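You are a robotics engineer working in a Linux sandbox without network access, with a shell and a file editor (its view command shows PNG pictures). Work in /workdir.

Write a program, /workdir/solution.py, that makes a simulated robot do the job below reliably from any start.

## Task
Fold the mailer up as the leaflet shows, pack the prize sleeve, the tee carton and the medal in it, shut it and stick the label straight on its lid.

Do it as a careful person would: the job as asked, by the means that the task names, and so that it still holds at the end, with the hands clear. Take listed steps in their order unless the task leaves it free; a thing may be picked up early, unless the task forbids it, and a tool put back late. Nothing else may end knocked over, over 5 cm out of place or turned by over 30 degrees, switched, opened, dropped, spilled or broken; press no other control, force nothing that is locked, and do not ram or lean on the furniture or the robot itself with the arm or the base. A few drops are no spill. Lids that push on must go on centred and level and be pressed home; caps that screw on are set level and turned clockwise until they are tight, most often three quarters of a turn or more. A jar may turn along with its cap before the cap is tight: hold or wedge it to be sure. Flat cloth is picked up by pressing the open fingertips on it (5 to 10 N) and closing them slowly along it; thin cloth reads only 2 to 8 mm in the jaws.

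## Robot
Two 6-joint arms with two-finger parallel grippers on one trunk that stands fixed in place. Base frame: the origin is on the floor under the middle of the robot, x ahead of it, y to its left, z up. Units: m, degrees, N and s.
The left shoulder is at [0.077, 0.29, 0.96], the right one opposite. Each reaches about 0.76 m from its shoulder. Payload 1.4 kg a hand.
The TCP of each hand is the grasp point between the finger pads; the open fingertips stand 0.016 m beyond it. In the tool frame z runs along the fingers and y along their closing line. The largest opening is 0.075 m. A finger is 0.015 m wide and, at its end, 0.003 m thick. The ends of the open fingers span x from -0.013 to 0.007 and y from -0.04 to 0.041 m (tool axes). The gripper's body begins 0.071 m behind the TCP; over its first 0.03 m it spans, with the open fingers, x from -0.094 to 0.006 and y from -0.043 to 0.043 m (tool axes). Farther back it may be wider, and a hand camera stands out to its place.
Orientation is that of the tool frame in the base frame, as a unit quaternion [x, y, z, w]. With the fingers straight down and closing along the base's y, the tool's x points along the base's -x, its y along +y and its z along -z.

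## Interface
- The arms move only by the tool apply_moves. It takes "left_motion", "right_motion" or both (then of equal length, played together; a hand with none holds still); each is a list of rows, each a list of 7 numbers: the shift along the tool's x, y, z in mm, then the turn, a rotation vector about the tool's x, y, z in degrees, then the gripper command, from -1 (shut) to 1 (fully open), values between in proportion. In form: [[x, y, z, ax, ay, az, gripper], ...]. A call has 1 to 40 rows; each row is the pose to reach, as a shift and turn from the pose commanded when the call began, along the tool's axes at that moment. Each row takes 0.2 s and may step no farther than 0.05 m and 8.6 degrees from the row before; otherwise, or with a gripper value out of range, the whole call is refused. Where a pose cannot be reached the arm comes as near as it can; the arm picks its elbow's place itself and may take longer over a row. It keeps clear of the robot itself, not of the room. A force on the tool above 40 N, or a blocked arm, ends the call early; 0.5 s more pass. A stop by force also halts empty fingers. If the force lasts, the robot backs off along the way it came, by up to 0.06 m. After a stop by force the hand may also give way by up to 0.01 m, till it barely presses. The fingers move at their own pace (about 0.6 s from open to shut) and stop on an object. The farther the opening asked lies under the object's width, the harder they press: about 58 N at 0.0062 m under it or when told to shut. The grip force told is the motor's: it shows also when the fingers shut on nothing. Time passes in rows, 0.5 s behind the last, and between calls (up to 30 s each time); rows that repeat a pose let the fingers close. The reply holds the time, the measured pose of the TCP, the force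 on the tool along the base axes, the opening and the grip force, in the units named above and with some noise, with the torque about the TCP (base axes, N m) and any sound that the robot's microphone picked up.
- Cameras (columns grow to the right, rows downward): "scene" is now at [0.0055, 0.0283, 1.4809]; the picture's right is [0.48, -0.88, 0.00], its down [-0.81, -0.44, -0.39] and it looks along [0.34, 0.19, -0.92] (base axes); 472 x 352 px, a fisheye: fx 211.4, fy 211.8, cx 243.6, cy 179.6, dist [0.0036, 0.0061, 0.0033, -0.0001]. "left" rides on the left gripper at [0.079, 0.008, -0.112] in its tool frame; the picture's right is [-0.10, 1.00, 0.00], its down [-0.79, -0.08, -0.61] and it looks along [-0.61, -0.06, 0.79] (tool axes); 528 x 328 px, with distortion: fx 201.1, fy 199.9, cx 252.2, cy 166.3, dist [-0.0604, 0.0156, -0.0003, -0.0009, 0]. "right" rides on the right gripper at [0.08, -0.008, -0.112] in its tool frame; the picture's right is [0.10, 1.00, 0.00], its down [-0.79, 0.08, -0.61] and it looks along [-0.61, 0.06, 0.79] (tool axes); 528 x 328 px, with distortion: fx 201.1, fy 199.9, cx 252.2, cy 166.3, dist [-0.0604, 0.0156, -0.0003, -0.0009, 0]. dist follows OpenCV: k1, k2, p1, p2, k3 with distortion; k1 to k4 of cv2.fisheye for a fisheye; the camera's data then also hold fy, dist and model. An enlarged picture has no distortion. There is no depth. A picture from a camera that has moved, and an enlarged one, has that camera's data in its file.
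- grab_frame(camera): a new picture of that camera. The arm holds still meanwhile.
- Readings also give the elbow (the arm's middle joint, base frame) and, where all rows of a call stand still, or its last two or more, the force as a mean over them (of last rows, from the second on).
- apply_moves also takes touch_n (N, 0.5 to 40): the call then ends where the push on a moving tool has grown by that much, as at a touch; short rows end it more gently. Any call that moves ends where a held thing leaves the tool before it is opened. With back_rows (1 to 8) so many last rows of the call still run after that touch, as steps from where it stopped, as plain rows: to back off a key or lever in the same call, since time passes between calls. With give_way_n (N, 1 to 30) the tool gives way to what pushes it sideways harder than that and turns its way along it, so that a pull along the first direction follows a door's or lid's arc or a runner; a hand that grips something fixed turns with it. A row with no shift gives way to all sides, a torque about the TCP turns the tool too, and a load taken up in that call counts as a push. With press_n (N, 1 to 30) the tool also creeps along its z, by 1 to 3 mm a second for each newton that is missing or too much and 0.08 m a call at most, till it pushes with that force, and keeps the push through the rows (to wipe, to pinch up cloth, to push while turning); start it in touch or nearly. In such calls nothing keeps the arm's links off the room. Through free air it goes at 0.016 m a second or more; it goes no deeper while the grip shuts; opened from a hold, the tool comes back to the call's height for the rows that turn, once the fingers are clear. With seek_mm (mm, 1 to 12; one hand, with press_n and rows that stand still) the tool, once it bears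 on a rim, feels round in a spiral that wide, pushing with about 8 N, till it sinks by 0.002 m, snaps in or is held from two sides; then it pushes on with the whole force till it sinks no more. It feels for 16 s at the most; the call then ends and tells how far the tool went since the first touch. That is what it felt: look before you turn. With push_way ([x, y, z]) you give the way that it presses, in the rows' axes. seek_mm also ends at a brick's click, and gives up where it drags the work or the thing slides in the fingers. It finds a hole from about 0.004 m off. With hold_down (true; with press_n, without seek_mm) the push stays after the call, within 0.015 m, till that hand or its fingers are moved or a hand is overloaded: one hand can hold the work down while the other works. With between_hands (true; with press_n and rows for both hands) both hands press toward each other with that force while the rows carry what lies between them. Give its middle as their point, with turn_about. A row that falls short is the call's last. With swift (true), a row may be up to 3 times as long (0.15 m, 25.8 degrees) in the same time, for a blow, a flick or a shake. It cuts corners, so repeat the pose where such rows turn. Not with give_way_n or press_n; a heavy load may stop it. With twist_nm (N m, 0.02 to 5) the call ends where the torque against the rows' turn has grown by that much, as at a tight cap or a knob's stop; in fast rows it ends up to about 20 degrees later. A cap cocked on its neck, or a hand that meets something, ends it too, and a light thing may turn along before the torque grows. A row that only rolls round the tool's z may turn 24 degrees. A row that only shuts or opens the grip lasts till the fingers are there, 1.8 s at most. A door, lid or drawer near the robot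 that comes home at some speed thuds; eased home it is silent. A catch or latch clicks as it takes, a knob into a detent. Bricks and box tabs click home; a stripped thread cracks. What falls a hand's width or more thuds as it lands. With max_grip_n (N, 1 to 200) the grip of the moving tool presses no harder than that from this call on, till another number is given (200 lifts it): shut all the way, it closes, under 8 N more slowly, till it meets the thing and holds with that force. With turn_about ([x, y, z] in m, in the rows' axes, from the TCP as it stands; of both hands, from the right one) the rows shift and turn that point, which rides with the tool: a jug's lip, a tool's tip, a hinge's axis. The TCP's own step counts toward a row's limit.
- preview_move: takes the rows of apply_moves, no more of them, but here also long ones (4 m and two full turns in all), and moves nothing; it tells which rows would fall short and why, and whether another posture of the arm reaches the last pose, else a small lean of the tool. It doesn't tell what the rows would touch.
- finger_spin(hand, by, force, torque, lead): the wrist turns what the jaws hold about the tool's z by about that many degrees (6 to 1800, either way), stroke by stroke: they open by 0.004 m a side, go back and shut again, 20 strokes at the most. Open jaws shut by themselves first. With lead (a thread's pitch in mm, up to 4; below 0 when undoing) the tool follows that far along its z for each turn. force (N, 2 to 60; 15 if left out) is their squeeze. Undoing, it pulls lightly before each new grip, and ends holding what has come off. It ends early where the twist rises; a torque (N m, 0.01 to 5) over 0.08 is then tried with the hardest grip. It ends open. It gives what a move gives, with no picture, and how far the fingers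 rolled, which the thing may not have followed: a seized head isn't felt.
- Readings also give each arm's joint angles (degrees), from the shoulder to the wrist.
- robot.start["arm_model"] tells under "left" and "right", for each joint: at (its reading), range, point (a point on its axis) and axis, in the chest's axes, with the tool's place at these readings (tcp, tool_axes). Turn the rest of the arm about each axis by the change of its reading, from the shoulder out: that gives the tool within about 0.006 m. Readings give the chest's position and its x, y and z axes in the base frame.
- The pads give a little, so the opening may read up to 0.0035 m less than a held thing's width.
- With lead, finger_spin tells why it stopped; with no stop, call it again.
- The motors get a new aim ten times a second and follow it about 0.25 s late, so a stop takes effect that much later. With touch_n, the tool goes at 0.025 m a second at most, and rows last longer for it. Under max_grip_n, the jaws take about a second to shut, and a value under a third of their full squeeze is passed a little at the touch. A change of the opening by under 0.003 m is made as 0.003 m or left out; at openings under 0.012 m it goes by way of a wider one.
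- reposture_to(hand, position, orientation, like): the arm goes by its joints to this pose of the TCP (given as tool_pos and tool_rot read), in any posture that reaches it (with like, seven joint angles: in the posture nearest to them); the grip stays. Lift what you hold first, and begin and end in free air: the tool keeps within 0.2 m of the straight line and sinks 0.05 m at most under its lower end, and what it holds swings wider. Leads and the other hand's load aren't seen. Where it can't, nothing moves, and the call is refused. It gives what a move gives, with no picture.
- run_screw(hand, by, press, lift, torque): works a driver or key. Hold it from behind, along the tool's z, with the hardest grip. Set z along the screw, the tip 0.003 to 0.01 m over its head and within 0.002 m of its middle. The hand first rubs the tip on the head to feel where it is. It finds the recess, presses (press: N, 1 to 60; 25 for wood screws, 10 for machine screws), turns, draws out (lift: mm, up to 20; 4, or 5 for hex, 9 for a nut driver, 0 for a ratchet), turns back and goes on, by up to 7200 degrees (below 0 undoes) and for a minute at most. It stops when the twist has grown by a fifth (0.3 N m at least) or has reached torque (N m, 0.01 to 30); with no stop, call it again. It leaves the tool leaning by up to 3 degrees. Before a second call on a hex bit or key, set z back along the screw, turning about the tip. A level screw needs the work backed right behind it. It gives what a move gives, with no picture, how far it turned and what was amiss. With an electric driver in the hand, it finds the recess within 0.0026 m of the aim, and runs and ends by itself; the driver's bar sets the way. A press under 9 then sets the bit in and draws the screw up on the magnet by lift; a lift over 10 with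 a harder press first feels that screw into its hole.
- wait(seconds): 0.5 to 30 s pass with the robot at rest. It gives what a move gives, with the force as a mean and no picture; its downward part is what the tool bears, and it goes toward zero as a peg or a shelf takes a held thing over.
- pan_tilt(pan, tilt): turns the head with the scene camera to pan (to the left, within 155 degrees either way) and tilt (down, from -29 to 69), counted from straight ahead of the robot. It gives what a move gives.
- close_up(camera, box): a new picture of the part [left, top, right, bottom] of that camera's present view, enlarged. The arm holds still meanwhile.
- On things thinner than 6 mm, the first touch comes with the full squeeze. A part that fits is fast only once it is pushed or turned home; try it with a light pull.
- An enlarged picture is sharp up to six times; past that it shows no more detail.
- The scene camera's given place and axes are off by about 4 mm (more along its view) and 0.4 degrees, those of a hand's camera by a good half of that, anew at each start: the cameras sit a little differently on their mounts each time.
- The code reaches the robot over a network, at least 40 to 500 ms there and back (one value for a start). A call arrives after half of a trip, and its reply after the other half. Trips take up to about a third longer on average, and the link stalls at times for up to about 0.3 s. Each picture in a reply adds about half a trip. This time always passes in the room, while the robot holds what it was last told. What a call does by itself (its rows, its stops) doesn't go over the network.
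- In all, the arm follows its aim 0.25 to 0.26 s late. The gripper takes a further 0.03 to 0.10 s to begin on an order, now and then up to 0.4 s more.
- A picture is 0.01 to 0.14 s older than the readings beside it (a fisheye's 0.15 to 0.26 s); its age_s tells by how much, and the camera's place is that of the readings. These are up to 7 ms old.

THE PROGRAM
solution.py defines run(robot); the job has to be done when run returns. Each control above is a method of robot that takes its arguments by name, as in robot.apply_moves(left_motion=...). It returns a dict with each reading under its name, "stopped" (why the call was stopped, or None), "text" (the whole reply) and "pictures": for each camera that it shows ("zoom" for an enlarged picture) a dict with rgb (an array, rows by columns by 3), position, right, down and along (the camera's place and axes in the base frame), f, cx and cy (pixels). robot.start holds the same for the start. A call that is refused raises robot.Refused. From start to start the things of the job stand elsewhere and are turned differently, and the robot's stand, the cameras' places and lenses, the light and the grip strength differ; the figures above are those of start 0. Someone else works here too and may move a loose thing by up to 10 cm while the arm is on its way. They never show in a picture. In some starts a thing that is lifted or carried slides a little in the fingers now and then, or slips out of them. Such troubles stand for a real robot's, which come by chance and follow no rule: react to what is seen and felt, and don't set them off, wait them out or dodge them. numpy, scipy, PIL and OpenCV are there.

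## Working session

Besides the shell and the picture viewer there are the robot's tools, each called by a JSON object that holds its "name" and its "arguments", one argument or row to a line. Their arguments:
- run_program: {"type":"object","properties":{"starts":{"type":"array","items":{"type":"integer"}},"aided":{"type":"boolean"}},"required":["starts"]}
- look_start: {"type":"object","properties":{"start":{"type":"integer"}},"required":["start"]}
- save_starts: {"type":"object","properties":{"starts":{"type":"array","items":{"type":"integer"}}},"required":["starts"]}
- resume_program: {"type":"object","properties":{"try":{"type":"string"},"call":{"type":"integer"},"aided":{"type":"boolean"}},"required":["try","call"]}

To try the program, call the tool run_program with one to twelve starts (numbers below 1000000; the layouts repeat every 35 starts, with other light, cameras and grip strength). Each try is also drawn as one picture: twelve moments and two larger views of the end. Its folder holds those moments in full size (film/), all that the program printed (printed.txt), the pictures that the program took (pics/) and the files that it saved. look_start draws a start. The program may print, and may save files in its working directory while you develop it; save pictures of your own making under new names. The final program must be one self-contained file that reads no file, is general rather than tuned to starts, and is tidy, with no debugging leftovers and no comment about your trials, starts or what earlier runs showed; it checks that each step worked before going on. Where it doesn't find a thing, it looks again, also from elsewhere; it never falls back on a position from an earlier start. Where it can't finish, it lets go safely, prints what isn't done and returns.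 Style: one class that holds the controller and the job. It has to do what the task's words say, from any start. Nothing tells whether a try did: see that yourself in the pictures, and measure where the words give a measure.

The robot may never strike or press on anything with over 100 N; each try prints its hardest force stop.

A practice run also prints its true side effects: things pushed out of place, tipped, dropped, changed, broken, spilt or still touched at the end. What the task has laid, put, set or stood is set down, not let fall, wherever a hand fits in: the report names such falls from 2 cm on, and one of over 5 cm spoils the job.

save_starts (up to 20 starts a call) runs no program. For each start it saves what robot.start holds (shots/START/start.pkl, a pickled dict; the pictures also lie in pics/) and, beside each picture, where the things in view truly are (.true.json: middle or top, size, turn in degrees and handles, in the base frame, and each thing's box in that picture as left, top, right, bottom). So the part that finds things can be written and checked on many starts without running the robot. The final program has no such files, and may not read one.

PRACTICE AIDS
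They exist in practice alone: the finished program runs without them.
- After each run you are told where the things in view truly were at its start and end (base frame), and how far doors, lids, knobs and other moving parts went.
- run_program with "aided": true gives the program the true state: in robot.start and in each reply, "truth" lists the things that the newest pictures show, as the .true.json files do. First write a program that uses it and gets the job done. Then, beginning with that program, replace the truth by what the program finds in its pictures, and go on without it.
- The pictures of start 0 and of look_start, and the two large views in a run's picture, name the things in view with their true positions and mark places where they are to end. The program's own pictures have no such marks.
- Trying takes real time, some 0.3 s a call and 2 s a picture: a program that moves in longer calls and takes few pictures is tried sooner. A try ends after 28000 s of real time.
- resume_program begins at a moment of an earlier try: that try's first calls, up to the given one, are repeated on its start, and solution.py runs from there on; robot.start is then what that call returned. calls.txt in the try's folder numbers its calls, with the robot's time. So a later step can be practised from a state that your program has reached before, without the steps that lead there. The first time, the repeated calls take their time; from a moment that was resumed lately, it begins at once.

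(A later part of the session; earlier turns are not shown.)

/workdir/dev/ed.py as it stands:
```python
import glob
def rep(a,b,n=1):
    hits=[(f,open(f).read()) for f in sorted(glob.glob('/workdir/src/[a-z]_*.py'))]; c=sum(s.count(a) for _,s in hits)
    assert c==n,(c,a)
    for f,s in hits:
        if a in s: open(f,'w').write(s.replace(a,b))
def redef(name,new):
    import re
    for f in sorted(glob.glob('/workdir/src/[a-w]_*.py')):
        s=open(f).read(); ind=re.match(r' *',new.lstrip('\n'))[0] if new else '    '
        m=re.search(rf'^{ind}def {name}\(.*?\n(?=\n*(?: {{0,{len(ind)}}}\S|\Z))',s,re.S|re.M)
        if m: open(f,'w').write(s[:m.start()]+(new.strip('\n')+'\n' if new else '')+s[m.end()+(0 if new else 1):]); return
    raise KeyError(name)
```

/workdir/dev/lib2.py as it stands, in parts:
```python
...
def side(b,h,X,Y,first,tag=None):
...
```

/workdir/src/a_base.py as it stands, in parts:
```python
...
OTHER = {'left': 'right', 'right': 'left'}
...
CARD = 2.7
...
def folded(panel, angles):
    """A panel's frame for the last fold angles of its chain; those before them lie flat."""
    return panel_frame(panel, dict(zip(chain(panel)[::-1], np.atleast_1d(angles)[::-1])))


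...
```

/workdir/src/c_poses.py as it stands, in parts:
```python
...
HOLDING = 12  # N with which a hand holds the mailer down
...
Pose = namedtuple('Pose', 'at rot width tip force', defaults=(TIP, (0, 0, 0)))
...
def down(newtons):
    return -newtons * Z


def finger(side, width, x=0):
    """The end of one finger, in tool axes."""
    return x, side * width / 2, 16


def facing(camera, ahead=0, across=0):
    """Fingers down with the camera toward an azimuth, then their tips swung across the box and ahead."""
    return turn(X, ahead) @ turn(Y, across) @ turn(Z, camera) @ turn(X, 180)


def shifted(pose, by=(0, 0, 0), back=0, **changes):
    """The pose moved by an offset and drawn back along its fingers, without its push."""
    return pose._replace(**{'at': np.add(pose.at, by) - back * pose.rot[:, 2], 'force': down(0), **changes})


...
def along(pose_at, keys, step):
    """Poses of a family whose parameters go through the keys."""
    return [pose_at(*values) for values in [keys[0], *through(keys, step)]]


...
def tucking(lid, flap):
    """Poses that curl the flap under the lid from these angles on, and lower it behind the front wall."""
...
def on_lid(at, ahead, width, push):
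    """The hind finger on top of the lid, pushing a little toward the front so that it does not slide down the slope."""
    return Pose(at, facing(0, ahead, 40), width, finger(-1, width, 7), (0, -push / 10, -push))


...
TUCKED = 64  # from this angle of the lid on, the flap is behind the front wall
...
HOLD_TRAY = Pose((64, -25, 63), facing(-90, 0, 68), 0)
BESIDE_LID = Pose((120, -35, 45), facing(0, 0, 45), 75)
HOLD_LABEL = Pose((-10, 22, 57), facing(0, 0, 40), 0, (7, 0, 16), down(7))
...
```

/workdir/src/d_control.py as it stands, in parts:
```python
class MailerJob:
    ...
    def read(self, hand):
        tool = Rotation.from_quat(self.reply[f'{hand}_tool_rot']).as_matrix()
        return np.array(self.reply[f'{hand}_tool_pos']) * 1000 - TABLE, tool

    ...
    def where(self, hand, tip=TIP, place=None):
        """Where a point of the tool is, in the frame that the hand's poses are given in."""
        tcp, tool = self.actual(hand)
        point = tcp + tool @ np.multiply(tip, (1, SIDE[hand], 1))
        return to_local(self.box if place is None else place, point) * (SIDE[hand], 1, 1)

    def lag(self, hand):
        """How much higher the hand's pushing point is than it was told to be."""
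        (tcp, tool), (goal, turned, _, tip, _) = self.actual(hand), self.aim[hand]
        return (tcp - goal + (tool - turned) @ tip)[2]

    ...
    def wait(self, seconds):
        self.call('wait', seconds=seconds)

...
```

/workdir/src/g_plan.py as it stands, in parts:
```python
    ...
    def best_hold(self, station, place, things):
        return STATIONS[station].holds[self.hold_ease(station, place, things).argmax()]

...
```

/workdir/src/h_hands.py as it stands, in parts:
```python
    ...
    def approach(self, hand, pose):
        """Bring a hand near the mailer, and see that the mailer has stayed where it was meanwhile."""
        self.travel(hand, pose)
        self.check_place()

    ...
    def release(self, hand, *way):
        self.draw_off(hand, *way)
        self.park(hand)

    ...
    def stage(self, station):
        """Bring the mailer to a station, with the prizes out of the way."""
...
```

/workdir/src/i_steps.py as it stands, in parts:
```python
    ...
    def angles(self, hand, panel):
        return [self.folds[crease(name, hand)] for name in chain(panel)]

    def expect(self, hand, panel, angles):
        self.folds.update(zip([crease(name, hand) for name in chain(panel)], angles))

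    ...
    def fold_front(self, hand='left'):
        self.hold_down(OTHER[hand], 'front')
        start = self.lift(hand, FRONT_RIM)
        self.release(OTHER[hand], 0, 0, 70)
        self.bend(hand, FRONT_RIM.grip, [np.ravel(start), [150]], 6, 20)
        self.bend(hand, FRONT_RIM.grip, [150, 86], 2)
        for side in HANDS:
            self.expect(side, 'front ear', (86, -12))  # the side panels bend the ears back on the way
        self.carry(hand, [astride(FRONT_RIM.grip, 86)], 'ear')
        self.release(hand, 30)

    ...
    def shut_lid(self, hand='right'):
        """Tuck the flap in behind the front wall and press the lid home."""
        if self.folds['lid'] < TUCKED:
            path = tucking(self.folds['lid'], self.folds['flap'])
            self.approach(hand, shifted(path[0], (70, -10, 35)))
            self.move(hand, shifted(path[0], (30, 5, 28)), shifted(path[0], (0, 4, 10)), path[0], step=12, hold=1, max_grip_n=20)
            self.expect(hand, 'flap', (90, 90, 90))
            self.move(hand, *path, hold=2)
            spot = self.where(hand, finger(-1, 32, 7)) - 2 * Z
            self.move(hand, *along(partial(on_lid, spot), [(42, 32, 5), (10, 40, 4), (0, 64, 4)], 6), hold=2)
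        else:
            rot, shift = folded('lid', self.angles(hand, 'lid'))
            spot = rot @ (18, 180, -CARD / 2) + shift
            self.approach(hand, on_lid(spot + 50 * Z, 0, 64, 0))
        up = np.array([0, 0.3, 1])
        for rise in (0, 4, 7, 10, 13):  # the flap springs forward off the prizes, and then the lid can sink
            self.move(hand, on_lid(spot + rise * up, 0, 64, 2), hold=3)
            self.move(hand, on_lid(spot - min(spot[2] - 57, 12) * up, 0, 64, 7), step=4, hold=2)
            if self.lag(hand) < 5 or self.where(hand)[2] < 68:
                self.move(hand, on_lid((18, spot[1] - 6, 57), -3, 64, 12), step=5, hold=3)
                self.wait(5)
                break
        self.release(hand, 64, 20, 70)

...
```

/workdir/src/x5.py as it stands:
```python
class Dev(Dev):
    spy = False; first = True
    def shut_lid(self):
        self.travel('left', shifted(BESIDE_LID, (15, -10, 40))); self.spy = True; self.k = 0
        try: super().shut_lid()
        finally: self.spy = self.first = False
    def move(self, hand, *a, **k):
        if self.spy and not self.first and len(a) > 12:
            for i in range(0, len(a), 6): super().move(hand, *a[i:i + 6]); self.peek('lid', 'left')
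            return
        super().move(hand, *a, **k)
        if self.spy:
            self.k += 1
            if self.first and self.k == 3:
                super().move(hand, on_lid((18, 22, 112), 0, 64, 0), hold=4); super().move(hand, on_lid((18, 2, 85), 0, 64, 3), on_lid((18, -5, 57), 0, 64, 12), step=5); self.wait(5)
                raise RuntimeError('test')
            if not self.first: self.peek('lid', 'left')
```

```bash
cd /workdir && cat > /tmp/e.py <<'E'
exec(open('/workdir/dev/ed.py').read())
redef('hold_down','''
    def bear_on(self, hand, pose):
        self.approach(hand, shifted(pose, 70 * Z))
        self.move(hand, shifted(pose, 10 * Z), shifted(pose, 5 * Z), pose, shifted(pose, force=down(3)),
                  shifted(pose, force=down(HOLDING)))

    def hold_down(self, hand, station):
        """Bring the mailer to a station and press it on the table by this hand's side."""
        self.stage(station)
        self.bear_on(hand, *self.best_hold(station, self.box, self.things))
''')
rep("""            path = tucking(self.folds['lid'], self.folds['flap'])
""","""            path = tucking(self.folds['lid'], self.folds['flap'])
            if self.folds['lid'] > 25:  # with the lid so low, the push on the flap would slide the mailer off
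                self.bear_on(OTHER[hand], HOLD_WALL)
                path = [shifted(pose, -45 * X, force=pose.force) for pose in path]
""")
rep("BESIDE_LID = ","HOLD_WALL = Pose((79, -15, 60), facing(-90, 0, 50), 0)\nBESIDE_LID = ")
rep("on_lid((18, spot[1] - 6, 57), -3, 64, 12)","on_lid((spot[0], spot[1] - 6, 57), -3, 64, 12)")
E
python3 /tmp/e.py; sed -i "s/self.peek('lid', 'left')/self.peek('lid')/g; s/self.travel('left', shifted(BESIDE_LID, (15, -10, 40))); //" src/x5.py; dev/mk tries=2 from=098_91:472:17 x=x5.py
```

```text
(no output)
```

{"name": "resume_program", "arguments": {
  "try": "098_start91",
  "call": 472,
  "aided": true
}}

```text
start 91: the program ran to its end; ended at 1193 s after 66 calls; force stops 0; side effects: none; picture: runs/104_start91/film.png
truly, at the start (base frame, m): mailer middle [0.458, -0.062, 0.741], turned -129.0 degrees; prize sleeve middle [0.539, 0.241, 0.761], turned -96.0 degrees; mailer inside top [0.461, -0.065, 0.743], turned -129.0 degrees; tee carton middle [0.639, 0.233, 0.749], turned 119.0 degrees; medal middle [0.442, -0.421, 0.749], turned 148.0 degrees; label middle [0.638, -0.351, 0.804], turned -92.0 degrees; mailer right inner wall middle [0.348, -0.198, 0.741], turned to -0.0 degrees (shut 90.0, open 0.0); mailer right wall top middle [0.368, -0.174, 0.741], turned to -0.0 degrees (shut 90.0, open 0.0); mailer right outer wall middle [0.388, -0.149, 0.741], turned to -0.0 degrees (shut 90.0, open 0.0); mailer right front ear middle [0.335, -0.093, 0.741], turned to -0.0 degrees (shut 90.0, open 0.0); mailer right back ear middle [0.454, -0.189, 0.741], turned to 0.0 degrees (shut 90.0, open 0.0); mailer right lid wing middle [0.519, -0.23, 0.741], turned to 0.0 degrees (shut 90.0, open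 0.0); mailer front wall middle [0.398, -0.014, 0.741], turned to 0.0 degrees (shut 90.0, open 0.0); mailer back wall middle [0.518, -0.111, 0.741], turned to -0.0 degrees (shut 90.0, open 0.0); mailer lid middle [0.577, -0.158, 0.741], turned to -0.0 degrees (shut 90.0, open 0.0); mailer tuck flap middle [0.634, -0.203, 0.741], turned to -0.0 degrees (shut 90.0, open 0.0)
truly, at the end (base frame, m): mailer middle [0.416, 0.029, 0.741], turned -83.0 degrees; prize sleeve middle [0.411, 0.058, 0.764], turned 9.0 degrees; medal middle [0.425, 0.003, 0.77], turned -173.0 degrees; label middle [0.638, -0.351, 0.804], turned -92.0 degrees; mailer left wall top middle [0.406, 0.109, 0.798], turned to 94.8 degrees (shut 90.0, open 0.0); mailer left lid wing middle [0.405, 0.101, 0.811], turned to 87.9 degrees (shut 90.0, open 0.0); mailer left front ear middle [0.378, 0.105, 0.769], turned to 89.4 degrees (shut 90.0, open 0.0); mailer left outer wall middle [0.406, 0.112, 0.77], turned to 89.5 degrees (shut 90.0, open 0.0); mailer left inner wall middle [0.407, 0.105, 0.77], turned to 84.4 degrees (shut 90.0, open 0.0)
truly, parts that move: mailer right inner wall turns from 90 (shut) to 0 (open) degrees: -0 at the start, -0 to 84.5 on the way, 84.5 at the end; mailer right wall top turns from 90 (shut) to 0 (open) degrees: -0 at the start, -0 to 94.8 on the way, 94.7 at the end; mailer right outer wall turns from 90 (shut) to 0 (open) degrees: -0 at the start, -0 to 89.5 on the way, 89.5 at the end; mailer right front ear turns from 90 (shut) to 0 (open) degrees: -0 at the start, -0 to 89.4 on the way, 89.4 at the end; mailer right back ear turns from 90 (shut) to 0 (open) degrees: 0 at the start, 0 to 0 on the way, 0 at the end; mailer right lid wing turns from 90 (shut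) to 0 (open) degrees: 0 at the start, 0 to 88.8 on the way, 87.9 at the end; mailer front wall turns from 90 (shut) to 0 (open) degrees: 0 at the start, 0 to 91.4 on the way, 89.9 at the end; mailer back wall turns from 90 (shut) to 0 (open) degrees: -0 at the start, -0 to 91.4 on the way, 90.4 at the end
retry 487 shutting the lid : test
retry 538 shutting the lid : the lid stands ajar
halt at 16
```

```bash
cd /workdir && dev/lid | tail -n +7; grep bear_on runs/104*/moves.txt; grep '  ! ' runs/104*/log.txt | cut -c1-200
```

```text
480 r tip [ 18.6 -39.   62.6] lag [-1.5 -5.8  1.4] w 63.5 F [ 0. -2. 12.] | watch F=91 L=68 T=90 | watch F=91 L=54 T=62 | off [ 0.9 -0.7  0.2] F=91 L=52 T=60
494 r tip [-32.7 -32.3 115.6] lag [0.3 0.4 3.6] w 55.9 F [ 0. -0.  0.] | off [ 0.9 -0.7  0.2] F=91 L=52 T=60
496 r tip [-31.4 -23.6 101.2] lag [ 4.  -0.5  1.8] w 50.2 F [-2. -1.  1.] | off [ 0.9 -0.7  0.2] F=91 L=53 T=87
498 r tip [-31.  -20.5  92.8] lag [ 7.5 -0.3 -0.2] w 35.1 F [-1.  0.  1.] | off [ 0.9 -0.7  0.2] F=91 L=56 T=113
500 r tip [-29.7 -17.4  94.3] lag [ 4.9 -2.   3.5] w 27.5 F [-2. -1.  2.] | off [ 0.9 -0.7  0.2] F=91 L=55 T=129
502 r tip [-29.1 -19.4  85.4] lag [-2.8 -3.5 -4.4] w 21.9 F [-2.  0.  5.] | off [ 0.9 -0.7  0.2] F=91 L=64 T=142
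504 r tip [-29.2 -22.1  82.6] lag [-6.2 -3.7 -6.6] w 23.5 F [1. 1. 3.] | off [ 0.9 -0.7  0.2] F=91 L=65 T=140
506 r tip [-30.3 -22.3  72.9] lag [-0.6 -2.   6.6] w 30.8 F [-2. -1.  8.] | off [ 0.9 -0.7  0.2] F=91 L=69 T=134
508 r tip [-28.  -35.6  81.4] lag [ 3.8 -1.7 -1.2] w 64.3 F [ 0. -0.  2.] | off [ 0.9 -0.7  0.2] F=90 L=66 T=105
510 r tip [-29.3 -36.1  82.7] lag [ 3.3 -0.5 -0.1] w 64.0 F [-1. -1.  2.] | off [ 0.9 -0.7  0.2] F=90 L=66 T=105
512 r tip [-30.4 -33.1  77.6] lag [9.2 1.3 6.8] w 64.3 F [ 2. -2.  8.] | off [ 0.9 -0.7  0.2] F=90 L=66 T=105
514 r tip [-28.4 -36.5  83.1] lag [ 1.8 -1.5 -3.6] w 64.0 F [-0. -0.  0.] | off [ 0.9 -0.7  0.2] F=90 L=66 T=105
516 r tip [-30.4 -32.8  77.2] lag [9.5 1.2 6.3] w 64.3 F [ 2. -2.  9.] | off [ 0.9 -0.7  0.2] F=90 L=66 T=105
518 r tip [-26.7 -38.9  84.6] lag [-1.2 -3.4 -4.9] w 64.0 F [ 1.  0. -0.] | off [ 0.9 -0.7  0.2] F=90 L=66 T=105
520 r tip [-29.9 -32.5  77. ] lag [9.8 0.8 6.2] w 64.3 F [0. 0. 8.] | off [ 0.9 -0.7  0.2] F=90 L=66 T=105
522 r tip [-26.6 -39.2  85.1] lag [-2.3 -3.8 -7.5] w 64.0 F [ 0.  0. -0.] | off [ 0.9 -0.7  0.2] F=90 L=66 T=105
524 r tip [-30.9 -34.1  78.1] lag [8.2 1.6 7.3] w 64.3 F [ 2. -1.  9.] | off [ 0.9 -0.7  0.2] F=90 L=66 T=105
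526 r tip [-26.1 -41.3  86.7] lag [-5.1 -4.5 -8.8] w 64.0 F [-1.  0. -0.] | off [ 0.9 -0.7  0.2] F=90 L=66 T=105
528 r tip [-31.4 -33.   77.5] lag [9.2 2.3 6.7] w 64.3 F [ 2. -1.  9.] | off [ 0.9 -0.7  0.2] F=90 L=66 T=104 | watch F=90 L=57 T=90 | watch F=90 L=50 T=65
488 close>shut_lid>bear_on>approach>travel l tip [ 80.3 -15.5 128.7] lag [-0.6  1.2 -1.2] w 0.0 F [-1.  0. -1.]
490 close>shut_lid>bear_on>move l tip [ 81.7 -13.8  57.3] lag [ 0.9  2.6 -2.5] w 0.0 F [ 0. -2. 10.]
```

```bash
cd /workdir && cat > /tmp/e.py <<'E'
exec(open('/workdir/dev/ed.py').read())
redef('shut_lid','''
    def tuck_flap(self, hand):
        """Curl the flap in behind the front wall; gives the spot where the hind finger then holds the lid."""
        path, low = tucking(self.folds['lid'], self.folds['flap']), self.folds['lid'] > 25
        if low:  # the push on the flap is then so level that it would slide the mailer off
            self.bear_on(OTHER[hand], HOLD_WALL)
            path = [shifted(pose, -45 * X, force=pose.force) for pose in path]
        self.approach(hand, shifted(path[0], (70, -10, 35)))
        self.move(hand, shifted(path[0], (30, 5, 28)), shifted(path[0], (0, 4, 10)), path[0], step=12, hold=1, max_grip_n=20)
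        self.expect(hand, 'flap', (90, 90, 90))
        self.move(hand, *path, hold=2)
        spot = self.where(hand, finger(-1, 32, 7)) - 2 * Z
        self.move(hand, *along(partial(on_lid, spot), [(42, 32, 5), (10, 40, 4), (0, 64, 4)], 6), hold=2)
        if low:
            self.release(OTHER[hand], 0, 0, 70)
        return spot

    def shut_lid(self, hand='right'):
        """Tuck the flap in and press the lid home."""
        if self.folds['lid'] < TUCKED:
            spot = self.tuck_flap(hand)
        else:
            rot, shift = folded('lid', self.angles(hand, 'lid'))
            spot = rot @ (18, 180, -CARD / 2) + shift
            self.approach(hand, on_lid(spot + 50 * Z, 0, 64, 0))
        up = Z + 0.3 * Y
        for rise in (0, 4, 7, 10, 13):  # the flap springs forward off the prizes, and then the lid can sink
            self.move(hand, on_lid(spot + rise * up, 0, 64, 2), hold=3)
            self.move(hand, on_lid(spot - min(spot[2] - 57, 12) * up, 0, 64, 7 + rise / 3), step=4, hold=2)
            if self.lag(hand) < 4 or self.where(hand)[2] < 68:
                self.move(hand, on_lid((spot[0], spot[1] - 6, 57), -3, 64, 12), step=5, hold=3)
                self.wait(5)
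                break
        self.release(hand, 64, 20, 70)
''')
E
python3 /tmp/e.py; dev/mk tries=7; cat dev/ev
```

```text
#!/bin/bash
# ev RUN : notable events of each start
for d in /workdir/runs/$1_*; do echo "== ${d##*/} $(grep -c 'heard: click' $d/log.txt) clicks"; grep -E "  ! |FAILED|Error" $d/log.txt | grep -vE "heard: click$|left the tool" | sed -E 's/hand out of reach, approached as far as the arm can: row [0-9]+ //; s/\[([0-9]+) [0-9]+s\]/\1/; s/ +/ /g; s/; the commanded.*//; s/ \(the readings.*//; s/fold_//; s/ \/ None.*//' | cut -c1-160 | head -${2:-14}; done
```

{"name": "run_program", "arguments": {
  "starts": [103,87,108,105,133,115,116,131],
  "aided": true
}}

```text
start 103: the program ran to its end; ended at 1240 s after 535 calls; force stops 1, the hardest at 50 N; side effects: none; picture: runs/105_start103/film.png
truly, at the start (base frame, m): mailer middle [0.386, 0.065, 0.741], turned -110.0 degrees; prize sleeve middle [0.59, 0.218, 0.761], turned -58.0 degrees; mailer inside top [0.39, 0.063, 0.743], turned -110.0 degrees; tee carton middle [0.336, 0.38, 0.749], turned -19.0 degrees; medal middle [0.33, -0.277, 0.749], turned -27.0 degrees; label middle [0.413, -0.256, 0.804], turned -67.0 degrees; mailer left front ear middle [0.349, 0.186, 0.741], turned to -0.0 degrees (shut 90.0, open 0.0); mailer right inner wall middle [0.326, -0.1, 0.741], turned to -0.0 degrees (shut 90.0, open 0.0); mailer right wall top middle [0.337, -0.071, 0.741], turned to -0.0 degrees (shut 90.0, open 0.0); mailer right outer wall middle [0.348, -0.041, 0.741], turned to -0.0 degrees (shut 90.0, open 0.0); mailer left outer wall middle [0.424, 0.17, 0.741], turned to -0.0 degrees (shut 90.0, open 0.0); mailer left wall top middle [0.435, 0.2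, 0.741], turned to -0.0 degrees (shut 90.0, open 0.0); mailer front wall middle [0.313, 0.091, 0.741], turned to 0.0 degrees (shut 90.0, open 0.0); mailer left inner wall middle [0.446, 0.229, 0.741], turned to -0.0 degrees (shut 90.0, open 0.0); mailer right front ear middle [0.28, -0.004, 0.741], turned to -0.0 degrees (shut 90.0, open 0.0); mailer right back ear middle [0.423, -0.056, 0.741], turned to 0.0 degrees (shut 90.0, open 0.0)
truly, at the end (base frame, m): mailer middle [0.405, 0.043, 0.741], turned -82.0 degrees; label middle [0.219, -0.41, 0.93], turned 110.0 degrees; label block middle [0.439, -0.245, 0.772], turned -67.0 degrees; mailer left wall top middle [0.393, 0.123, 0.798], turned to 94.8 degrees (shut 90.0, open 0.0); mailer left outer wall middle [0.393, 0.126, 0.77], turned to 89.5 degrees (shut 90.0, open 0.0); mailer left inner wall middle [0.394, 0.119, 0.77], turned to 84.5 degrees (shut 90.0, open 0.0)
truly, parts that move: mailer left front ear turns from 90 (shut) to 0 (open) degrees: -0 at the start, -23.1 to 143.7 on the way, 89.4 at the end; mailer right inner wall turns from 90 (shut) to 0 (open) degrees: -0 at the start, -0 to 108.5 on the way, 84.5 at the end; mailer right wall top turns from 90 (shut) to 0 (open) degrees: -0 at the start, -0.2 to 101.6 on the way, 94.8 at the end; mailer right outer wall turns from 90 (shut) to 0 (open) degrees: -0 at the start, -0.8 to 90.4 on the way, 89.5 at the end; mailer left outer wall turns from 90 (shut) to 0 (open) degrees: -0 at the start, -0.6 to 90.4 on the way, 89.5 at the end; mailer left wall top turns from 90 (shut) to 0 (open) degrees: -0 at the start, -0 to 98.1 on the way, 94.8 at the end; mailer front wall turns from 90 (shut) to 0 (open) degrees: 0 at the start, 0 to 146.4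 on the way, 89.1 at the end; mailer left inner wall turns from 90 (shut) to 0 (open) degrees: -0 at the start, -0 to 109.5 on the way, 84.5 at the end
retry 401 packing the tee carton : the left hand holds 0.0 mm instead of 39 mm
retry 512 laying the label on : a move was cut short (stopped in row 7 (right hand): the force on the tool passe
retry 521 laying the label on : the label was not found
retry 528 laying the label on : the label was not found
retry 535 laying the label on : the label was not found
Gave up laying the label on: the label was not found. Not done: laying the label on, pressing the label down.

start 87: the program ran to its end; ended at 916 s after 378 calls; force stops 0; side effects: none; picture: runs/105_start87/film.png
truly, at the start (base frame, m): mailer middle [0.467, 0.063, 0.741], turned 16.0 degrees; prize sleeve middle [0.584, 0.356, 0.761], turned 58.0 degrees; mailer inside top [0.466, 0.067, 0.743], turned 16.0 degrees; tee carton middle [0.414, 0.441, 0.749], turned -123.0 degrees; medal middle [0.408, -0.268, 0.749], turned 116.0 degrees; label middle [0.508, -0.14, 0.804], turned -90.0 degrees; mailer left lid wing middle [0.335, 0.184, 0.741], turned to 0.0 degrees (shut 90.0, open 0.0); mailer left back ear middle [0.349, 0.107, 0.741], turned to 0.0 degrees (shut 90.0, open 0.0); mailer left inner wall middle [0.299, 0.014, 0.741], turned to -0.0 degrees (shut 90.0, open 0.0); mailer left wall top middle [0.329, 0.022, 0.741], turned to -0.0 degrees (shut 90.0, open 0.0); mailer lid middle [0.424, 0.21, 0.741], turned to -0.0 degrees (shut 90.0, open 0.0); mailer left outer wall middle [0.36, 0.031, 0.741], turned to -0.0 degrees (shut 90.0, open 0.0); mailer back wall middle [0.445, 0.137, 0.741], turned to -0.0 degrees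 (shut 90.0, open 0.0); mailer tuck flap middle [0.404, 0.279, 0.741], turned to -0.0 degrees (shut 90.0, open 0.0); mailer left front ear middle [0.391, -0.039, 0.741], turned to -0.0 degrees (shut 90.0, open 0.0); mailer right lid wing middle [0.513, 0.236, 0.741], turned to 0.0 degrees (shut 90.0, open 0.0)
truly, at the end (base frame, m): mailer middle [0.391, -0.099, 0.741], turned -90.0 degrees; prize sleeve middle [0.596, 0.501, 0.761], turned 30.0 degrees; mailer inside top [0.395, -0.099, 0.743], turned -90.0 degrees; tee carton middle [0.474, 0.541, 0.749], turned -150.0 degrees; medal middle [0.5, -0.303, 0.749], turned 151.0 degrees; mailer right inner wall middle [0.39, -0.274, 0.742], turned to 0.5 degrees (shut 90.0, open 0.0); mailer right wall top middle [0.39, -0.243, 0.742], turned to 0.0 degrees (shut 90.0, open 0.0); mailer right front ear middle [0.361, -0.181, 0.769], turned to 84.8 degrees (shut 90.0, open 0.0); mailer right outer wall middle [0.39, -0.211, 0.742], turned to 0.0 degrees (shut 90.0, open 0.0); mailer right lid wing middle [0.467, -0.192, 0.842], turned to 1.0 degrees (shut 90.0, open 0.0); mailer right back ear middle [0.426, -0.183, 0.773], turned to 80.3 degrees (shut 90.0, open 0.0); mailer front wall middle [0.341, -0.099, 0.77], turned to 87.5 degrees (shut 90.0, open 0.0); mailer tuck flap middle [0.487, -0.1, 0.912], turned to 0.0 degrees (shut 90.0, open 0.0)
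truly, parts that move: mailer left lid wing turns from 90 (shut) to 0 (open) degrees: 0 at the start, -13.8 to 0.2 on the way, -2 at the end; mailer left back ear turns from 90 (shut) to 0 (open) degrees: 0 at the start, -1.4 to 138.7 on the way, 81.5 at the end; mailer left inner wall turns from 90 (shut) to 0 (open) degrees: -0 at the start, -1.6 to 32 on the way, 8.5 at the end; mailer left wall top turns from 90 (shut) to 0 (open) degrees: -0 at the start, -6.1 to 13.1 on the way, 1.9 at the end; mailer lid turns from 90 (shut) to 0 (open) degrees: -0 at the start, -10.9 to 0.4 on the way, 0.1 at the end; mailer left outer wall turns from 90 (shut) to 0 (open) degrees: -0 at the start, -2.5 to 90.8 on the way, 50.8 at the end; mailer back wall turns from 90 (shut) to 0 (open) degrees: -0 at the start, -0 to 137.2 on the way, 74.4 at the end; mailer tuck flap turns from 90 (shut) to 0 (open) degrees: -0 at the start, -0 to -0 on the way, 0 at the end
retry 309 folding the left side wall : the mailer was moved
retry 326 folding the left side wall : the left hand holds 0.0 mm instead of 2.7 mm
retry 352 folding the left side wall : the mailer was moved
retry 378 folding the left side wall : the mailer was moved
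Gave up folding the left side wall: the mailer was moved. Not done: folding the left side wall, folding the right side wall, packing the sleeve, packing the tee carton, packing the medal, folding the left wing, folding the right wing, folding the flap, shutting the lid, laying the label on, pressing the label down.

start 108: the program ran to its end; ended at 1062 s after 451 calls; force stops 0; side effects: none; picture: runs/105_start108/film.png
truly, at the start (base frame, m): mailer middle [0.353, -0.045, 0.741], turned -68.0 degrees; prize sleeve middle [0.523, 0.247, 0.761], turned -86.0 degrees; mailer inside top [0.357, -0.043, 0.743], turned -68.0 degrees; tee carton middle [0.343, 0.263, 0.749], turned 36.0 degrees; medal middle [0.25, -0.315, 0.749], turned -64.0 degrees; label middle [0.401, -0.306, 0.804], turned -83.0 degrees; mailer left wall top middle [0.299, 0.088, 0.741], turned to -0.0 degrees (shut 90.0, open 0.0); mailer left outer wall middle [0.311, 0.059, 0.741], turned to -0.0 degrees (shut 90.0, open 0.0); mailer left inner wall middle [0.287, 0.117, 0.741], turned to -0.0 degrees (shut 90.0, open 0.0); mailer left back ear middle [0.385, 0.078, 0.741], turned to 0.0 degrees (shut 90.0, open 0.0); mailer left front ear middle [0.244, 0.02, 0.741], turned to -0.0 degrees (shut 90.0, open 0.0); mailer right front ear middle [0.321, -0.167, 0.741], turned to -0.0 degrees (shut 90.0, open 0.0); mailer left lid wing middle [0.46, 0.099, 0.741], turned to 0.0 degrees (shut 90.0, open 0.0); label block middle [0.429, -0.303, 0.772], turned -83.0 degrees; mailer back wall middle [0.425, -0.015, 0.741], turned to -0.0 degrees (shut 90.0, open 0.0); mailer right wall top middle [0.407, -0.178, 0.741], turned to -0.0 degrees (shut 90.0, open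 0.0)
truly, at the end (base frame, m): mailer middle [0.418, 0.1, 0.741], turned -91.0 degrees; prize sleeve middle [0.422, 0.132, 0.764], turned -1.0 degrees; mailer inside top [0.422, 0.1, 0.743], turned -91.0 degrees; tee carton middle [0.424, 0.072, 0.752], turned -1.0 degrees; medal middle [0.25, -0.315, 0.749], turned -64.0 degrees; label middle [0.401, -0.306, 0.804], turned -83.0 degrees; label block middle [0.429, -0.303, 0.772], turned -83.0 degrees; mailer left wall top middle [0.419, 0.18, 0.799], turned to 81.6 degrees (shut 90.0, open 0.0); mailer left lid wing middle [0.469, 0.192, 0.846], turned to 5.6 degrees (shut 90.0, open 0.0); mailer left inner wall middle [0.419, 0.176, 0.772], turned to 97.6 degrees (shut 90.0, open 0.0); mailer front wall middle [0.369, 0.101, 0.77], turned to 89.3 degrees (shut 90.0, open 0.0); mailer tuck flap middle [0.472, 0.099, 0.918], turned to 0.0 degrees (shut 90.0, open 0.0)
truly, parts that move: mailer left wall top turns from 90 (shut) to 0 (open) degrees: -0 at the start, -0 to 100.6 on the way, 81.6 at the end; mailer left outer wall turns from 90 (shut) to 0 (open) degrees: -0 at the start, -1.2 to 90.4 on the way, 89.6 at the end; mailer left inner wall turns from 90 (shut) to 0 (open) degrees: -0 at the start, -0 to 110.1 on the way, 97.6 at the end; mailer left back ear turns from 90 (shut) to 0 (open) degrees: 0 at the start, -3.8 to 138.2 on the way, 89.4 at the end; mailer left front ear turns from 90 (shut) to 0 (open) degrees: -0 at the start, -23.2 to 143.5 on the way, 89.4 at the end; mailer right front ear turns from 90 (shut) to 0 (open) degrees: -0 at the start, -23.2 to 143.7 on the way, 89.4 at the end; mailer left lid wing turns from 90 (shut) to 0 (open) degrees: 0 at the start, -7.8 to 5.6 on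 the way, 5.6 at the end; mailer back wall turns from 90 (shut) to 0 (open) degrees: -0 at the start, -0 to 138.3 on the way, 89.3 at the end
retry 419 packing the medal : a move was cut short (out of reach)
retry 429 packing the medal : a move was cut short (out of reach)
retry 439 packing the medal : a move was cut short (out of reach)
retry 449 packing the medal : a move was cut short (out of reach)
Gave up packing the medal: a move was cut short (out of reach). Not done: packing the medal, folding the left wing, folding the right wing, folding the flap, shutting the lid, laying the label on, pressing the label down.

start 105: the program ran to its end; ended at 1297 s after 547 calls; force stops 0; side effects: none; picture: runs/105_start105/film.png
truly, at the start (base frame, m): mailer middle [0.488, -0.029, 0.741], turned 128.0 degrees; prize sleeve middle [0.713, 0.239, 0.761], turned 170.0 degrees; mailer inside top [0.485, -0.032, 0.743], turned 128.0 degrees; tee carton middle [0.38, 0.276, 0.749], turned 98.0 degrees; medal middle [0.486, -0.264, 0.749], turned 179.0 degrees; label middle [0.644, -0.265, 0.804], turned -62.0 degrees; mailer right inner wall middle [0.38, 0.108, 0.741], turned to -0.0 degrees (shut 90.0, open 0.0); mailer right wall top middle [0.399, 0.083, 0.741], turned to -0.0 degrees (shut 90.0, open 0.0); mailer right outer wall middle [0.419, 0.058, 0.741], turned to -0.0 degrees (shut 90.0, open 0.0); mailer right back ear middle [0.366, 0.003, 0.741], turned to 0.0 degrees (shut 90.0, open 0.0); mailer right lid wing middle [0.31, -0.052, 0.741], turned to 0.0 degrees (shut 90.0, open 0.0); mailer right front ear middle [0.485, 0.097, 0.741], turned to -0.0 degrees (shut 90.0, open 0.0); mailer back wall middle [0.427, -0.078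, 0.741], turned to -0.0 degrees (shut 90.0, open 0.0); mailer lid middle [0.368, -0.125, 0.741], turned to -0.0 degrees (shut 90.0, open 0.0); mailer front wall middle [0.549, 0.019, 0.741], turned to 0.0 degrees (shut 90.0, open 0.0); mailer tuck flap middle [0.311, -0.169, 0.741], turned to -0.0 degrees (shut 90.0, open 0.0)
truly, at the end (base frame, m): mailer middle [0.407, -0.007, 0.741], turned -92.0 degrees; label middle [0.407, -0.027, 0.798], turned -91.0 degrees; mailer right wall top middle [0.405, -0.087, 0.798], turned to 94.7 degrees (shut 90.0, open 0.0); mailer right front ear middle [0.377, -0.086, 0.769], turned to 89.4 degrees (shut 90.0, open 0.0); mailer left wall top middle [0.41, 0.074, 0.798], turned to 94.7 degrees (shut 90.0, open 0.0); mailer left front ear middle [0.382, 0.074, 0.769], turned to 89.4 degrees (shut 90.0, open 0.0)
truly, parts that move: mailer right inner wall turns from 90 (shut) to 0 (open) degrees: -0 at the start, -0.1 to 109.9 on the way, 84.6 at the end; mailer right wall top turns from 90 (shut) to 0 (open) degrees: -0 at the start, -0.4 to 98.4 on the way, 94.7 at the end; mailer right outer wall turns from 90 (shut) to 0 (open) degrees: -0 at the start, -1.1 to 90.5 on the way, 89.5 at the end; mailer right back ear turns from 90 (shut) to 0 (open) degrees: 0 at the start, -1.3 to 137.7 on the way, 89.4 at the end; mailer right lid wing turns from 90 (shut) to 0 (open) degrees: 0 at the start, -1.5 to 145 on the way, 88.9 at the end; mailer right front ear turns from 90 (shut) to 0 (open) degrees: -0 at the start, -24.5 to 143.8 on the way, 89.4 at the end; mailer back wall turns from 90 (shut) to 0 (open) degrees: -0 at the start, -0.1 to 138.2 on the way, 91.3 at the end; mailer lid turns from 90 (shut) to 0 (open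) degrees: -0 at the start, -2.9 to 91.5 on the way, 91.5 at the end
The mailer is folded, packed, shut and labelled.

start 133: the program ran to its end; ended at 1290 s after 538 calls; force stops 0; side effects: none; picture: runs/105_start133/film.png
truly, at the start (base frame, m): mailer middle [0.448, 0.033, 0.741], turned -75.0 degrees; prize sleeve middle [0.767, 0.338, 0.761], turned 171.0 degrees; mailer inside top [0.452, 0.034, 0.743], turned -75.0 degrees; tee carton middle [0.507, 0.377, 0.749], turned -82.0 degrees; medal middle [0.521, -0.267, 0.749], turned 23.0 degrees; label middle [0.566, -0.137, 0.804], turned -104.0 degrees; mailer right front ear middle [0.401, -0.084, 0.741], turned to -0.0 degrees (shut 90.0, open 0.0); mailer front wall middle [0.374, 0.013, 0.741], turned to 0.0 degrees (shut 90.0, open 0.0); mailer right outer wall middle [0.477, -0.075, 0.741], turned to -0.0 degrees (shut 90.0, open 0.0); mailer right wall top middle [0.485, -0.106, 0.741], turned to -0.0 degrees (shut 90.0, open 0.0); mailer right inner wall middle [0.493, -0.136, 0.741], turned to -0.0 degrees (shut 90.0, open 0.0); mailer left front ear middle [0.349, 0.111, 0.741], turned to -0.0 degrees (shut 90.0, open 0.0); mailer right back ear middle [0.548, -0.045, 0.741], turned to 0.0 degrees (shut 90.0, open 0.0); mailer back wall middle [0.523, 0.053, 0.741], turned to -0.0 degrees (shut 90.0, open 0.0); mailer left outer wall middle [0.42, 0.141, 0.741], turned to -0.0 degrees (shut 90.0, open 0.0); label block middle [0.593, -0.144, 0.772], turned -104.0 degrees
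truly, at the end (base frame, m): mailer middle [0.412, 0.026, 0.741], turned -86.0 degrees; label middle [0.422, 0.01, 0.798], turned -85.0 degrees; mailer left wall top middle [0.406, 0.105, 0.798], turned to 94.7 degrees (shut 90.0, open 0.0); mailer left front ear middle [0.378, 0.103, 0.769], turned to 89.4 degrees (shut 90.0, open 0.0); mailer left outer wall middle [0.406, 0.109, 0.77], turned to 89.5 degrees (shut 90.0, open 0.0); mailer left inner wall middle [0.407, 0.102, 0.77], turned to 84.5 degrees (shut 90.0, open 0.0); mailer left lid wing middle [0.408, 0.098, 0.776], turned to 88.9 degrees (shut 90.0, open 0.0)
truly, parts that move: mailer right front ear turns from 90 (shut) to 0 (open) degrees: -0 at the start, -24.3 to 144.5 on the way, 89.4 at the end; mailer front wall turns from 90 (shut) to 0 (open) degrees: 0 at the start, 0 to 146.9 on the way, 89.1 at the end; mailer right outer wall turns from 90 (shut) to 0 (open) degrees: -0 at the start, -2.6 to 90.4 on the way, 89.5 at the end; mailer right wall top turns from 90 (shut) to 0 (open) degrees: -0 at the start, -0.2 to 98.3 on the way, 94.6 at the end; mailer right inner wall turns from 90 (shut) to 0 (open) degrees: -0 at the start, -0 to 110.1 on the way, 84.7 at the end; mailer left front ear turns from 90 (shut) to 0 (open) degrees: -0 at the start, -24.3 to 144.1 on the way, 89.4 at the end; mailer right back ear turns from 90 (shut) to 0 (open) degrees: 0 at the start, -1.4 to 137.6 on the way, 89.4 at the end; mailer back wall turns from 90 (shut) to 0 (open) degrees: -0 at the start, -0 to 137.6 on the way, 91.3 at the end
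The mailer is folded, packed, shut and labelled.

start 115: the program ran to its end; ended at 1464 s after 572 calls; force stops 0; side effects: none; picture: runs/105_start115/film.png
truly, at the start (base frame, m): mailer middle [0.491, 0.071, 0.741], turned 135.0 degrees; prize sleeve middle [0.613, 0.367, 0.761], turned -116.0 degrees; mailer inside top [0.488, 0.068, 0.743], turned 135.0 degrees; tee carton middle [0.44, 0.299, 0.749], turned -179.0 degrees; medal middle [0.506, -0.362, 0.749], turned -42.0 degrees; label middle [0.61, -0.3, 0.804], turned -64.0 degrees; mailer right inner wall middle [0.367, 0.194, 0.741], turned to -0.0 degrees (shut 90.0, open 0.0); mailer right wall top middle [0.389, 0.173, 0.741], turned to -0.0 degrees (shut 90.0, open 0.0); mailer right front ear middle [0.472, 0.196, 0.741], turned to -0.0 degrees (shut 90.0, open 0.0); mailer right outer wall middle [0.411, 0.15, 0.741], turned to -0.0 degrees (shut 90.0, open 0.0); mailer tuck flap middle [0.332, -0.089, 0.741], turned to -0.0 degrees (shut 90.0, open 0.0)
truly, at the end (base frame, m): mailer middle [0.441, -0.019, 0.741], turned -93.0 degrees; label middle [0.451, -0.043, 0.798], turned -93.0 degrees; mailer right wall top middle [0.437, -0.099, 0.798], turned to 94.7 degrees (shut 90.0, open 0.0); mailer right front ear middle [0.409, -0.097, 0.769], turned to 89.4 degrees (shut 90.0, open 0.0)
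truly, parts that move: mailer right inner wall turns from 90 (shut) to 0 (open) degrees: -0 at the start, -0.3 to 109.5 on the way, 84.5 at the end; mailer right wall top turns from 90 (shut) to 0 (open) degrees: -0 at the start, -0.2 to 100.6 on the way, 94.7 at the end; mailer right front ear turns from 90 (shut) to 0 (open) degrees: -0 at the start, -23.7 to 144.5 on the way, 89.4 at the end; mailer right outer wall turns from 90 (shut) to 0 (open) degrees: -0 at the start, -1.1 to 90.4 on the way, 89.5 at the end; mailer tuck flap turns from 90 (shut) to 0 (open) degrees: -0 at the start, -13.1 to 134 on the way, 88.1 at the end; mailer right back ear turns from 90 (shut) to 0 (open) degrees: 0 at the start, -1.3 to 137.3 on the way, 89.4 at the end; mailer lid turns from 90 (shut) to 0 (open) degrees: -0 at the start, -7 to 91.5 on the way, 91.5 at the end; mailer right lid wing turns from 90 (shut) to 0 (open) degrees: 0 at the start, -1.5 to 145.4 on the way, 88.9 at the end
The mailer is folded, packed, shut and labelled.

start 116: the program ran to its end; ended at 1357 s after 545 calls; force stops 1, the hardest at 40 N; side effects: none; picture: runs/105_start116/film.png
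truly, at the start (base frame, m): mailer middle [0.439, -0.027, 0.741], turned 75.0 degrees; prize sleeve middle [0.528, 0.302, 0.761], turned -23.0 degrees; mailer inside top [0.435, -0.026, 0.743], turned 75.0 degrees; tee carton middle [0.381, 0.377, 0.749], turned -15.0 degrees; medal middle [0.488, -0.34, 0.749], turned 23.0 degrees; label middle [0.503, -0.225, 0.804], turned -88.0 degrees; mailer right lid wing middle [0.315, 0.102, 0.741], turned to 0.0 degrees (shut 90.0, open 0.0); mailer right back ear middle [0.392, 0.09, 0.741], turned to 0.0 degrees (shut 90.0, open 0.0); mailer right inner wall middle [0.484, 0.142, 0.741], turned to -0.0 degrees (shut 90.0, open 0.0); mailer right wall top middle [0.476, 0.112, 0.741], turned to -0.0 degrees (shut 90.0, open 0.0); mailer right outer wall middle [0.468, 0.081, 0.741], turned to -0.0 degrees (shut 90.0, open 0.0); mailer lid middle [0.29, 0.013, 0.741], turned to -0.0 degrees (shut 90.0, open 0.0); mailer back wall middle [0.364, -0.007, 0.741], turned to -0.0 degrees (shut 90.0, open 0.0); mailer tuck flap middle [0.221, 0.032, 0.741], turned to -0.0 degrees (shut 90.0, open 0.0); mailer right front ear middle [0.538, 0.051, 0.741], turned to -0.0 degrees (shut 90.0, open 0.0); mailer left lid wing middle [0.266, -0.076, 0.741], turned to 0.0 degrees (shut 90.0, open 0.0)
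truly, at the end (base frame, m): mailer middle [0.399, 0.017, 0.741], turned -86.0 degrees; label middle [0.402, 0.0, 0.798], turned -85.0 degrees; mailer left wall top middle [0.394, 0.097, 0.798], turned to 94.8 degrees (shut 90.0, open 0.0); mailer left front ear middle [0.366, 0.095, 0.769], turned to 89.4 degrees (shut 90.0, open 0.0); mailer left outer wall middle [0.393, 0.101, 0.77], turned to 89.5 degrees (shut 90.0, open 0.0); label block middle [0.531, -0.224, 0.772], turned -88.0 degrees; mailer left inner wall middle [0.394, 0.094, 0.77], turned to 84.5 degrees (shut 90.0, open 0.0); mailer left lid wing middle [0.395, 0.09, 0.776], turned to 88.9 degrees (shut 90.0, open 0.0)
truly, parts that move: mailer right lid wing turns from 90 (shut) to 0 (open) degrees: 0 at the start, -1.8 to 143.5 on the way, 88.9 at the end; mailer right back ear turns from 90 (shut) to 0 (open) degrees: 0 at the start, -1.3 to 136.9 on the way, 89.4 at the end; mailer right inner wall turns from 90 (shut) to 0 (open) degrees: -0 at the start, -0 to 110.6 on the way, 84.5 at the end; mailer right wall top turns from 90 (shut) to 0 (open) degrees: -0 at the start, -0.7 to 98.2 on the way, 94.7 at the end; mailer right outer wall turns from 90 (shut) to 0 (open) degrees: -0 at the start, -0.4 to 90.4 on the way, 89.5 at the end; mailer lid turns from 90 (shut) to 0 (open) degrees: -0 at the start, -2.3 to 91.5 on the way, 91.5 at the end; mailer back wall turns from 90 (shut) to 0 (open) degrees: -0 at the start, -0.1 to 137.9 on the way, 91.3 at the end; mailer tuck flap turns from 90 (shut) to 0 (open) degrees: -0 at the start, -10.7 to 126.2 on the way, 88.1 at the end
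retry 310 folding the left side wall : the left hand holds 21.9 mm instead of 10 mm
The mailer is folded, packed, shut and labelled.

start 131: the program ran to its end; ended at 1284 s after 547 calls; force stops 0; side effects: none; picture: runs/105_start131/film.png
truly, at the start (base frame, m): mailer middle [0.493, 0.099, 0.741], turned 55.0 degrees; prize sleeve middle [0.476, 0.328, 0.761], turned -128.0 degrees; mailer inside top [0.489, 0.101, 0.743], turned 55.0 degrees; tee carton middle [0.322, 0.353, 0.749], turned -156.0 degrees; medal middle [0.46, -0.233, 0.749], turned 72.0 degrees; label middle [0.595, -0.072, 0.804], turned -79.0 degrees; mailer left inner wall middle [0.391, -0.043, 0.741], turned to -0.0 degrees (shut 90.0, open 0.0); mailer left wall top middle [0.409, -0.018, 0.741], turned to -0.0 degrees (shut 90.0, open 0.0); mailer left outer wall middle [0.428, 0.008, 0.741], turned to -0.0 degrees (shut 90.0, open 0.0); mailer left back ear middle [0.372, 0.061, 0.741], turned to 0.0 degrees (shut 90.0, open 0.0); mailer tuck flap middle [0.309, 0.23, 0.741], turned to -0.0 degrees (shut 90.0, open 0.0); mailer left front ear middle [0.496, -0.027, 0.741], turned to -0.0 degrees (shut 90.0, open 0.0); mailer lid middle [0.368, 0.188, 0.741], turned to -0.0 degrees (shut 90.0, open 0.0); mailer right lid wing middle [0.421, 0.264, 0.741], turned to 0.0 degrees (shut 90.0, open 0.0); mailer left lid wing middle [0.314, 0.113, 0.741], turned to 0.0 degrees (shut 90.0, open 0.0); mailer back wall middle [0.429, 0.144, 0.741], turned to -0.0 degrees (shut 90.0, open 0.0)
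truly, at the end (base frame, m): mailer middle [0.396, 0.004, 0.741], turned -89.0 degrees; label middle [0.402, -0.016, 0.798], turned -89.0 degrees; mailer left wall top middle [0.395, 0.084, 0.798], turned to 94.7 degrees (shut 90.0, open 0.0); mailer left front ear middle [0.367, 0.083, 0.769], turned to 89.4 degrees (shut 90.0, open 0.0); mailer right wall top middle [0.398, -0.076, 0.798], turned to 94.0 degrees (shut 90.0, open 0.0); mailer right front ear middle [0.369, -0.077, 0.769], turned to 89.4 degrees (shut 90.0, open 0.0)
truly, parts that move: mailer left inner wall turns from 90 (shut) to 0 (open) degrees: -0 at the start, -0 to 110.4 on the way, 84.5 at the end; mailer left wall top turns from 90 (shut) to 0 (open) degrees: -0 at the start, -0 to 102.1 on the way, 94.7 at the end; mailer left outer wall turns from 90 (shut) to 0 (open) degrees: -0 at the start, -2 to 90.4 on the way, 89.5 at the end; mailer left back ear turns from 90 (shut) to 0 (open) degrees: 0 at the start, -1.7 to 137.6 on the way, 89.4 at the end; mailer tuck flap turns from 90 (shut) to 0 (open) degrees: -0 at the start, -10.7 to 134.6 on the way, 88.1 at the end; mailer left front ear turns from 90 (shut) to 0 (open) degrees: -0 at the start, -22.8 to 144 on the way, 89.4 at the end; mailer lid turns from 90 (shut) to 0 (open) degrees: -0 at the start, -10.7 to 91.5 on the way, 91.5 at the end; mailer right lid wing turns from 90 (shut) to 0 (open) degrees: 0 at the start, -1.9 to 145.4 on the way, 88.9 at the end
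The mailer is folded, packed, shut and labelled.
```

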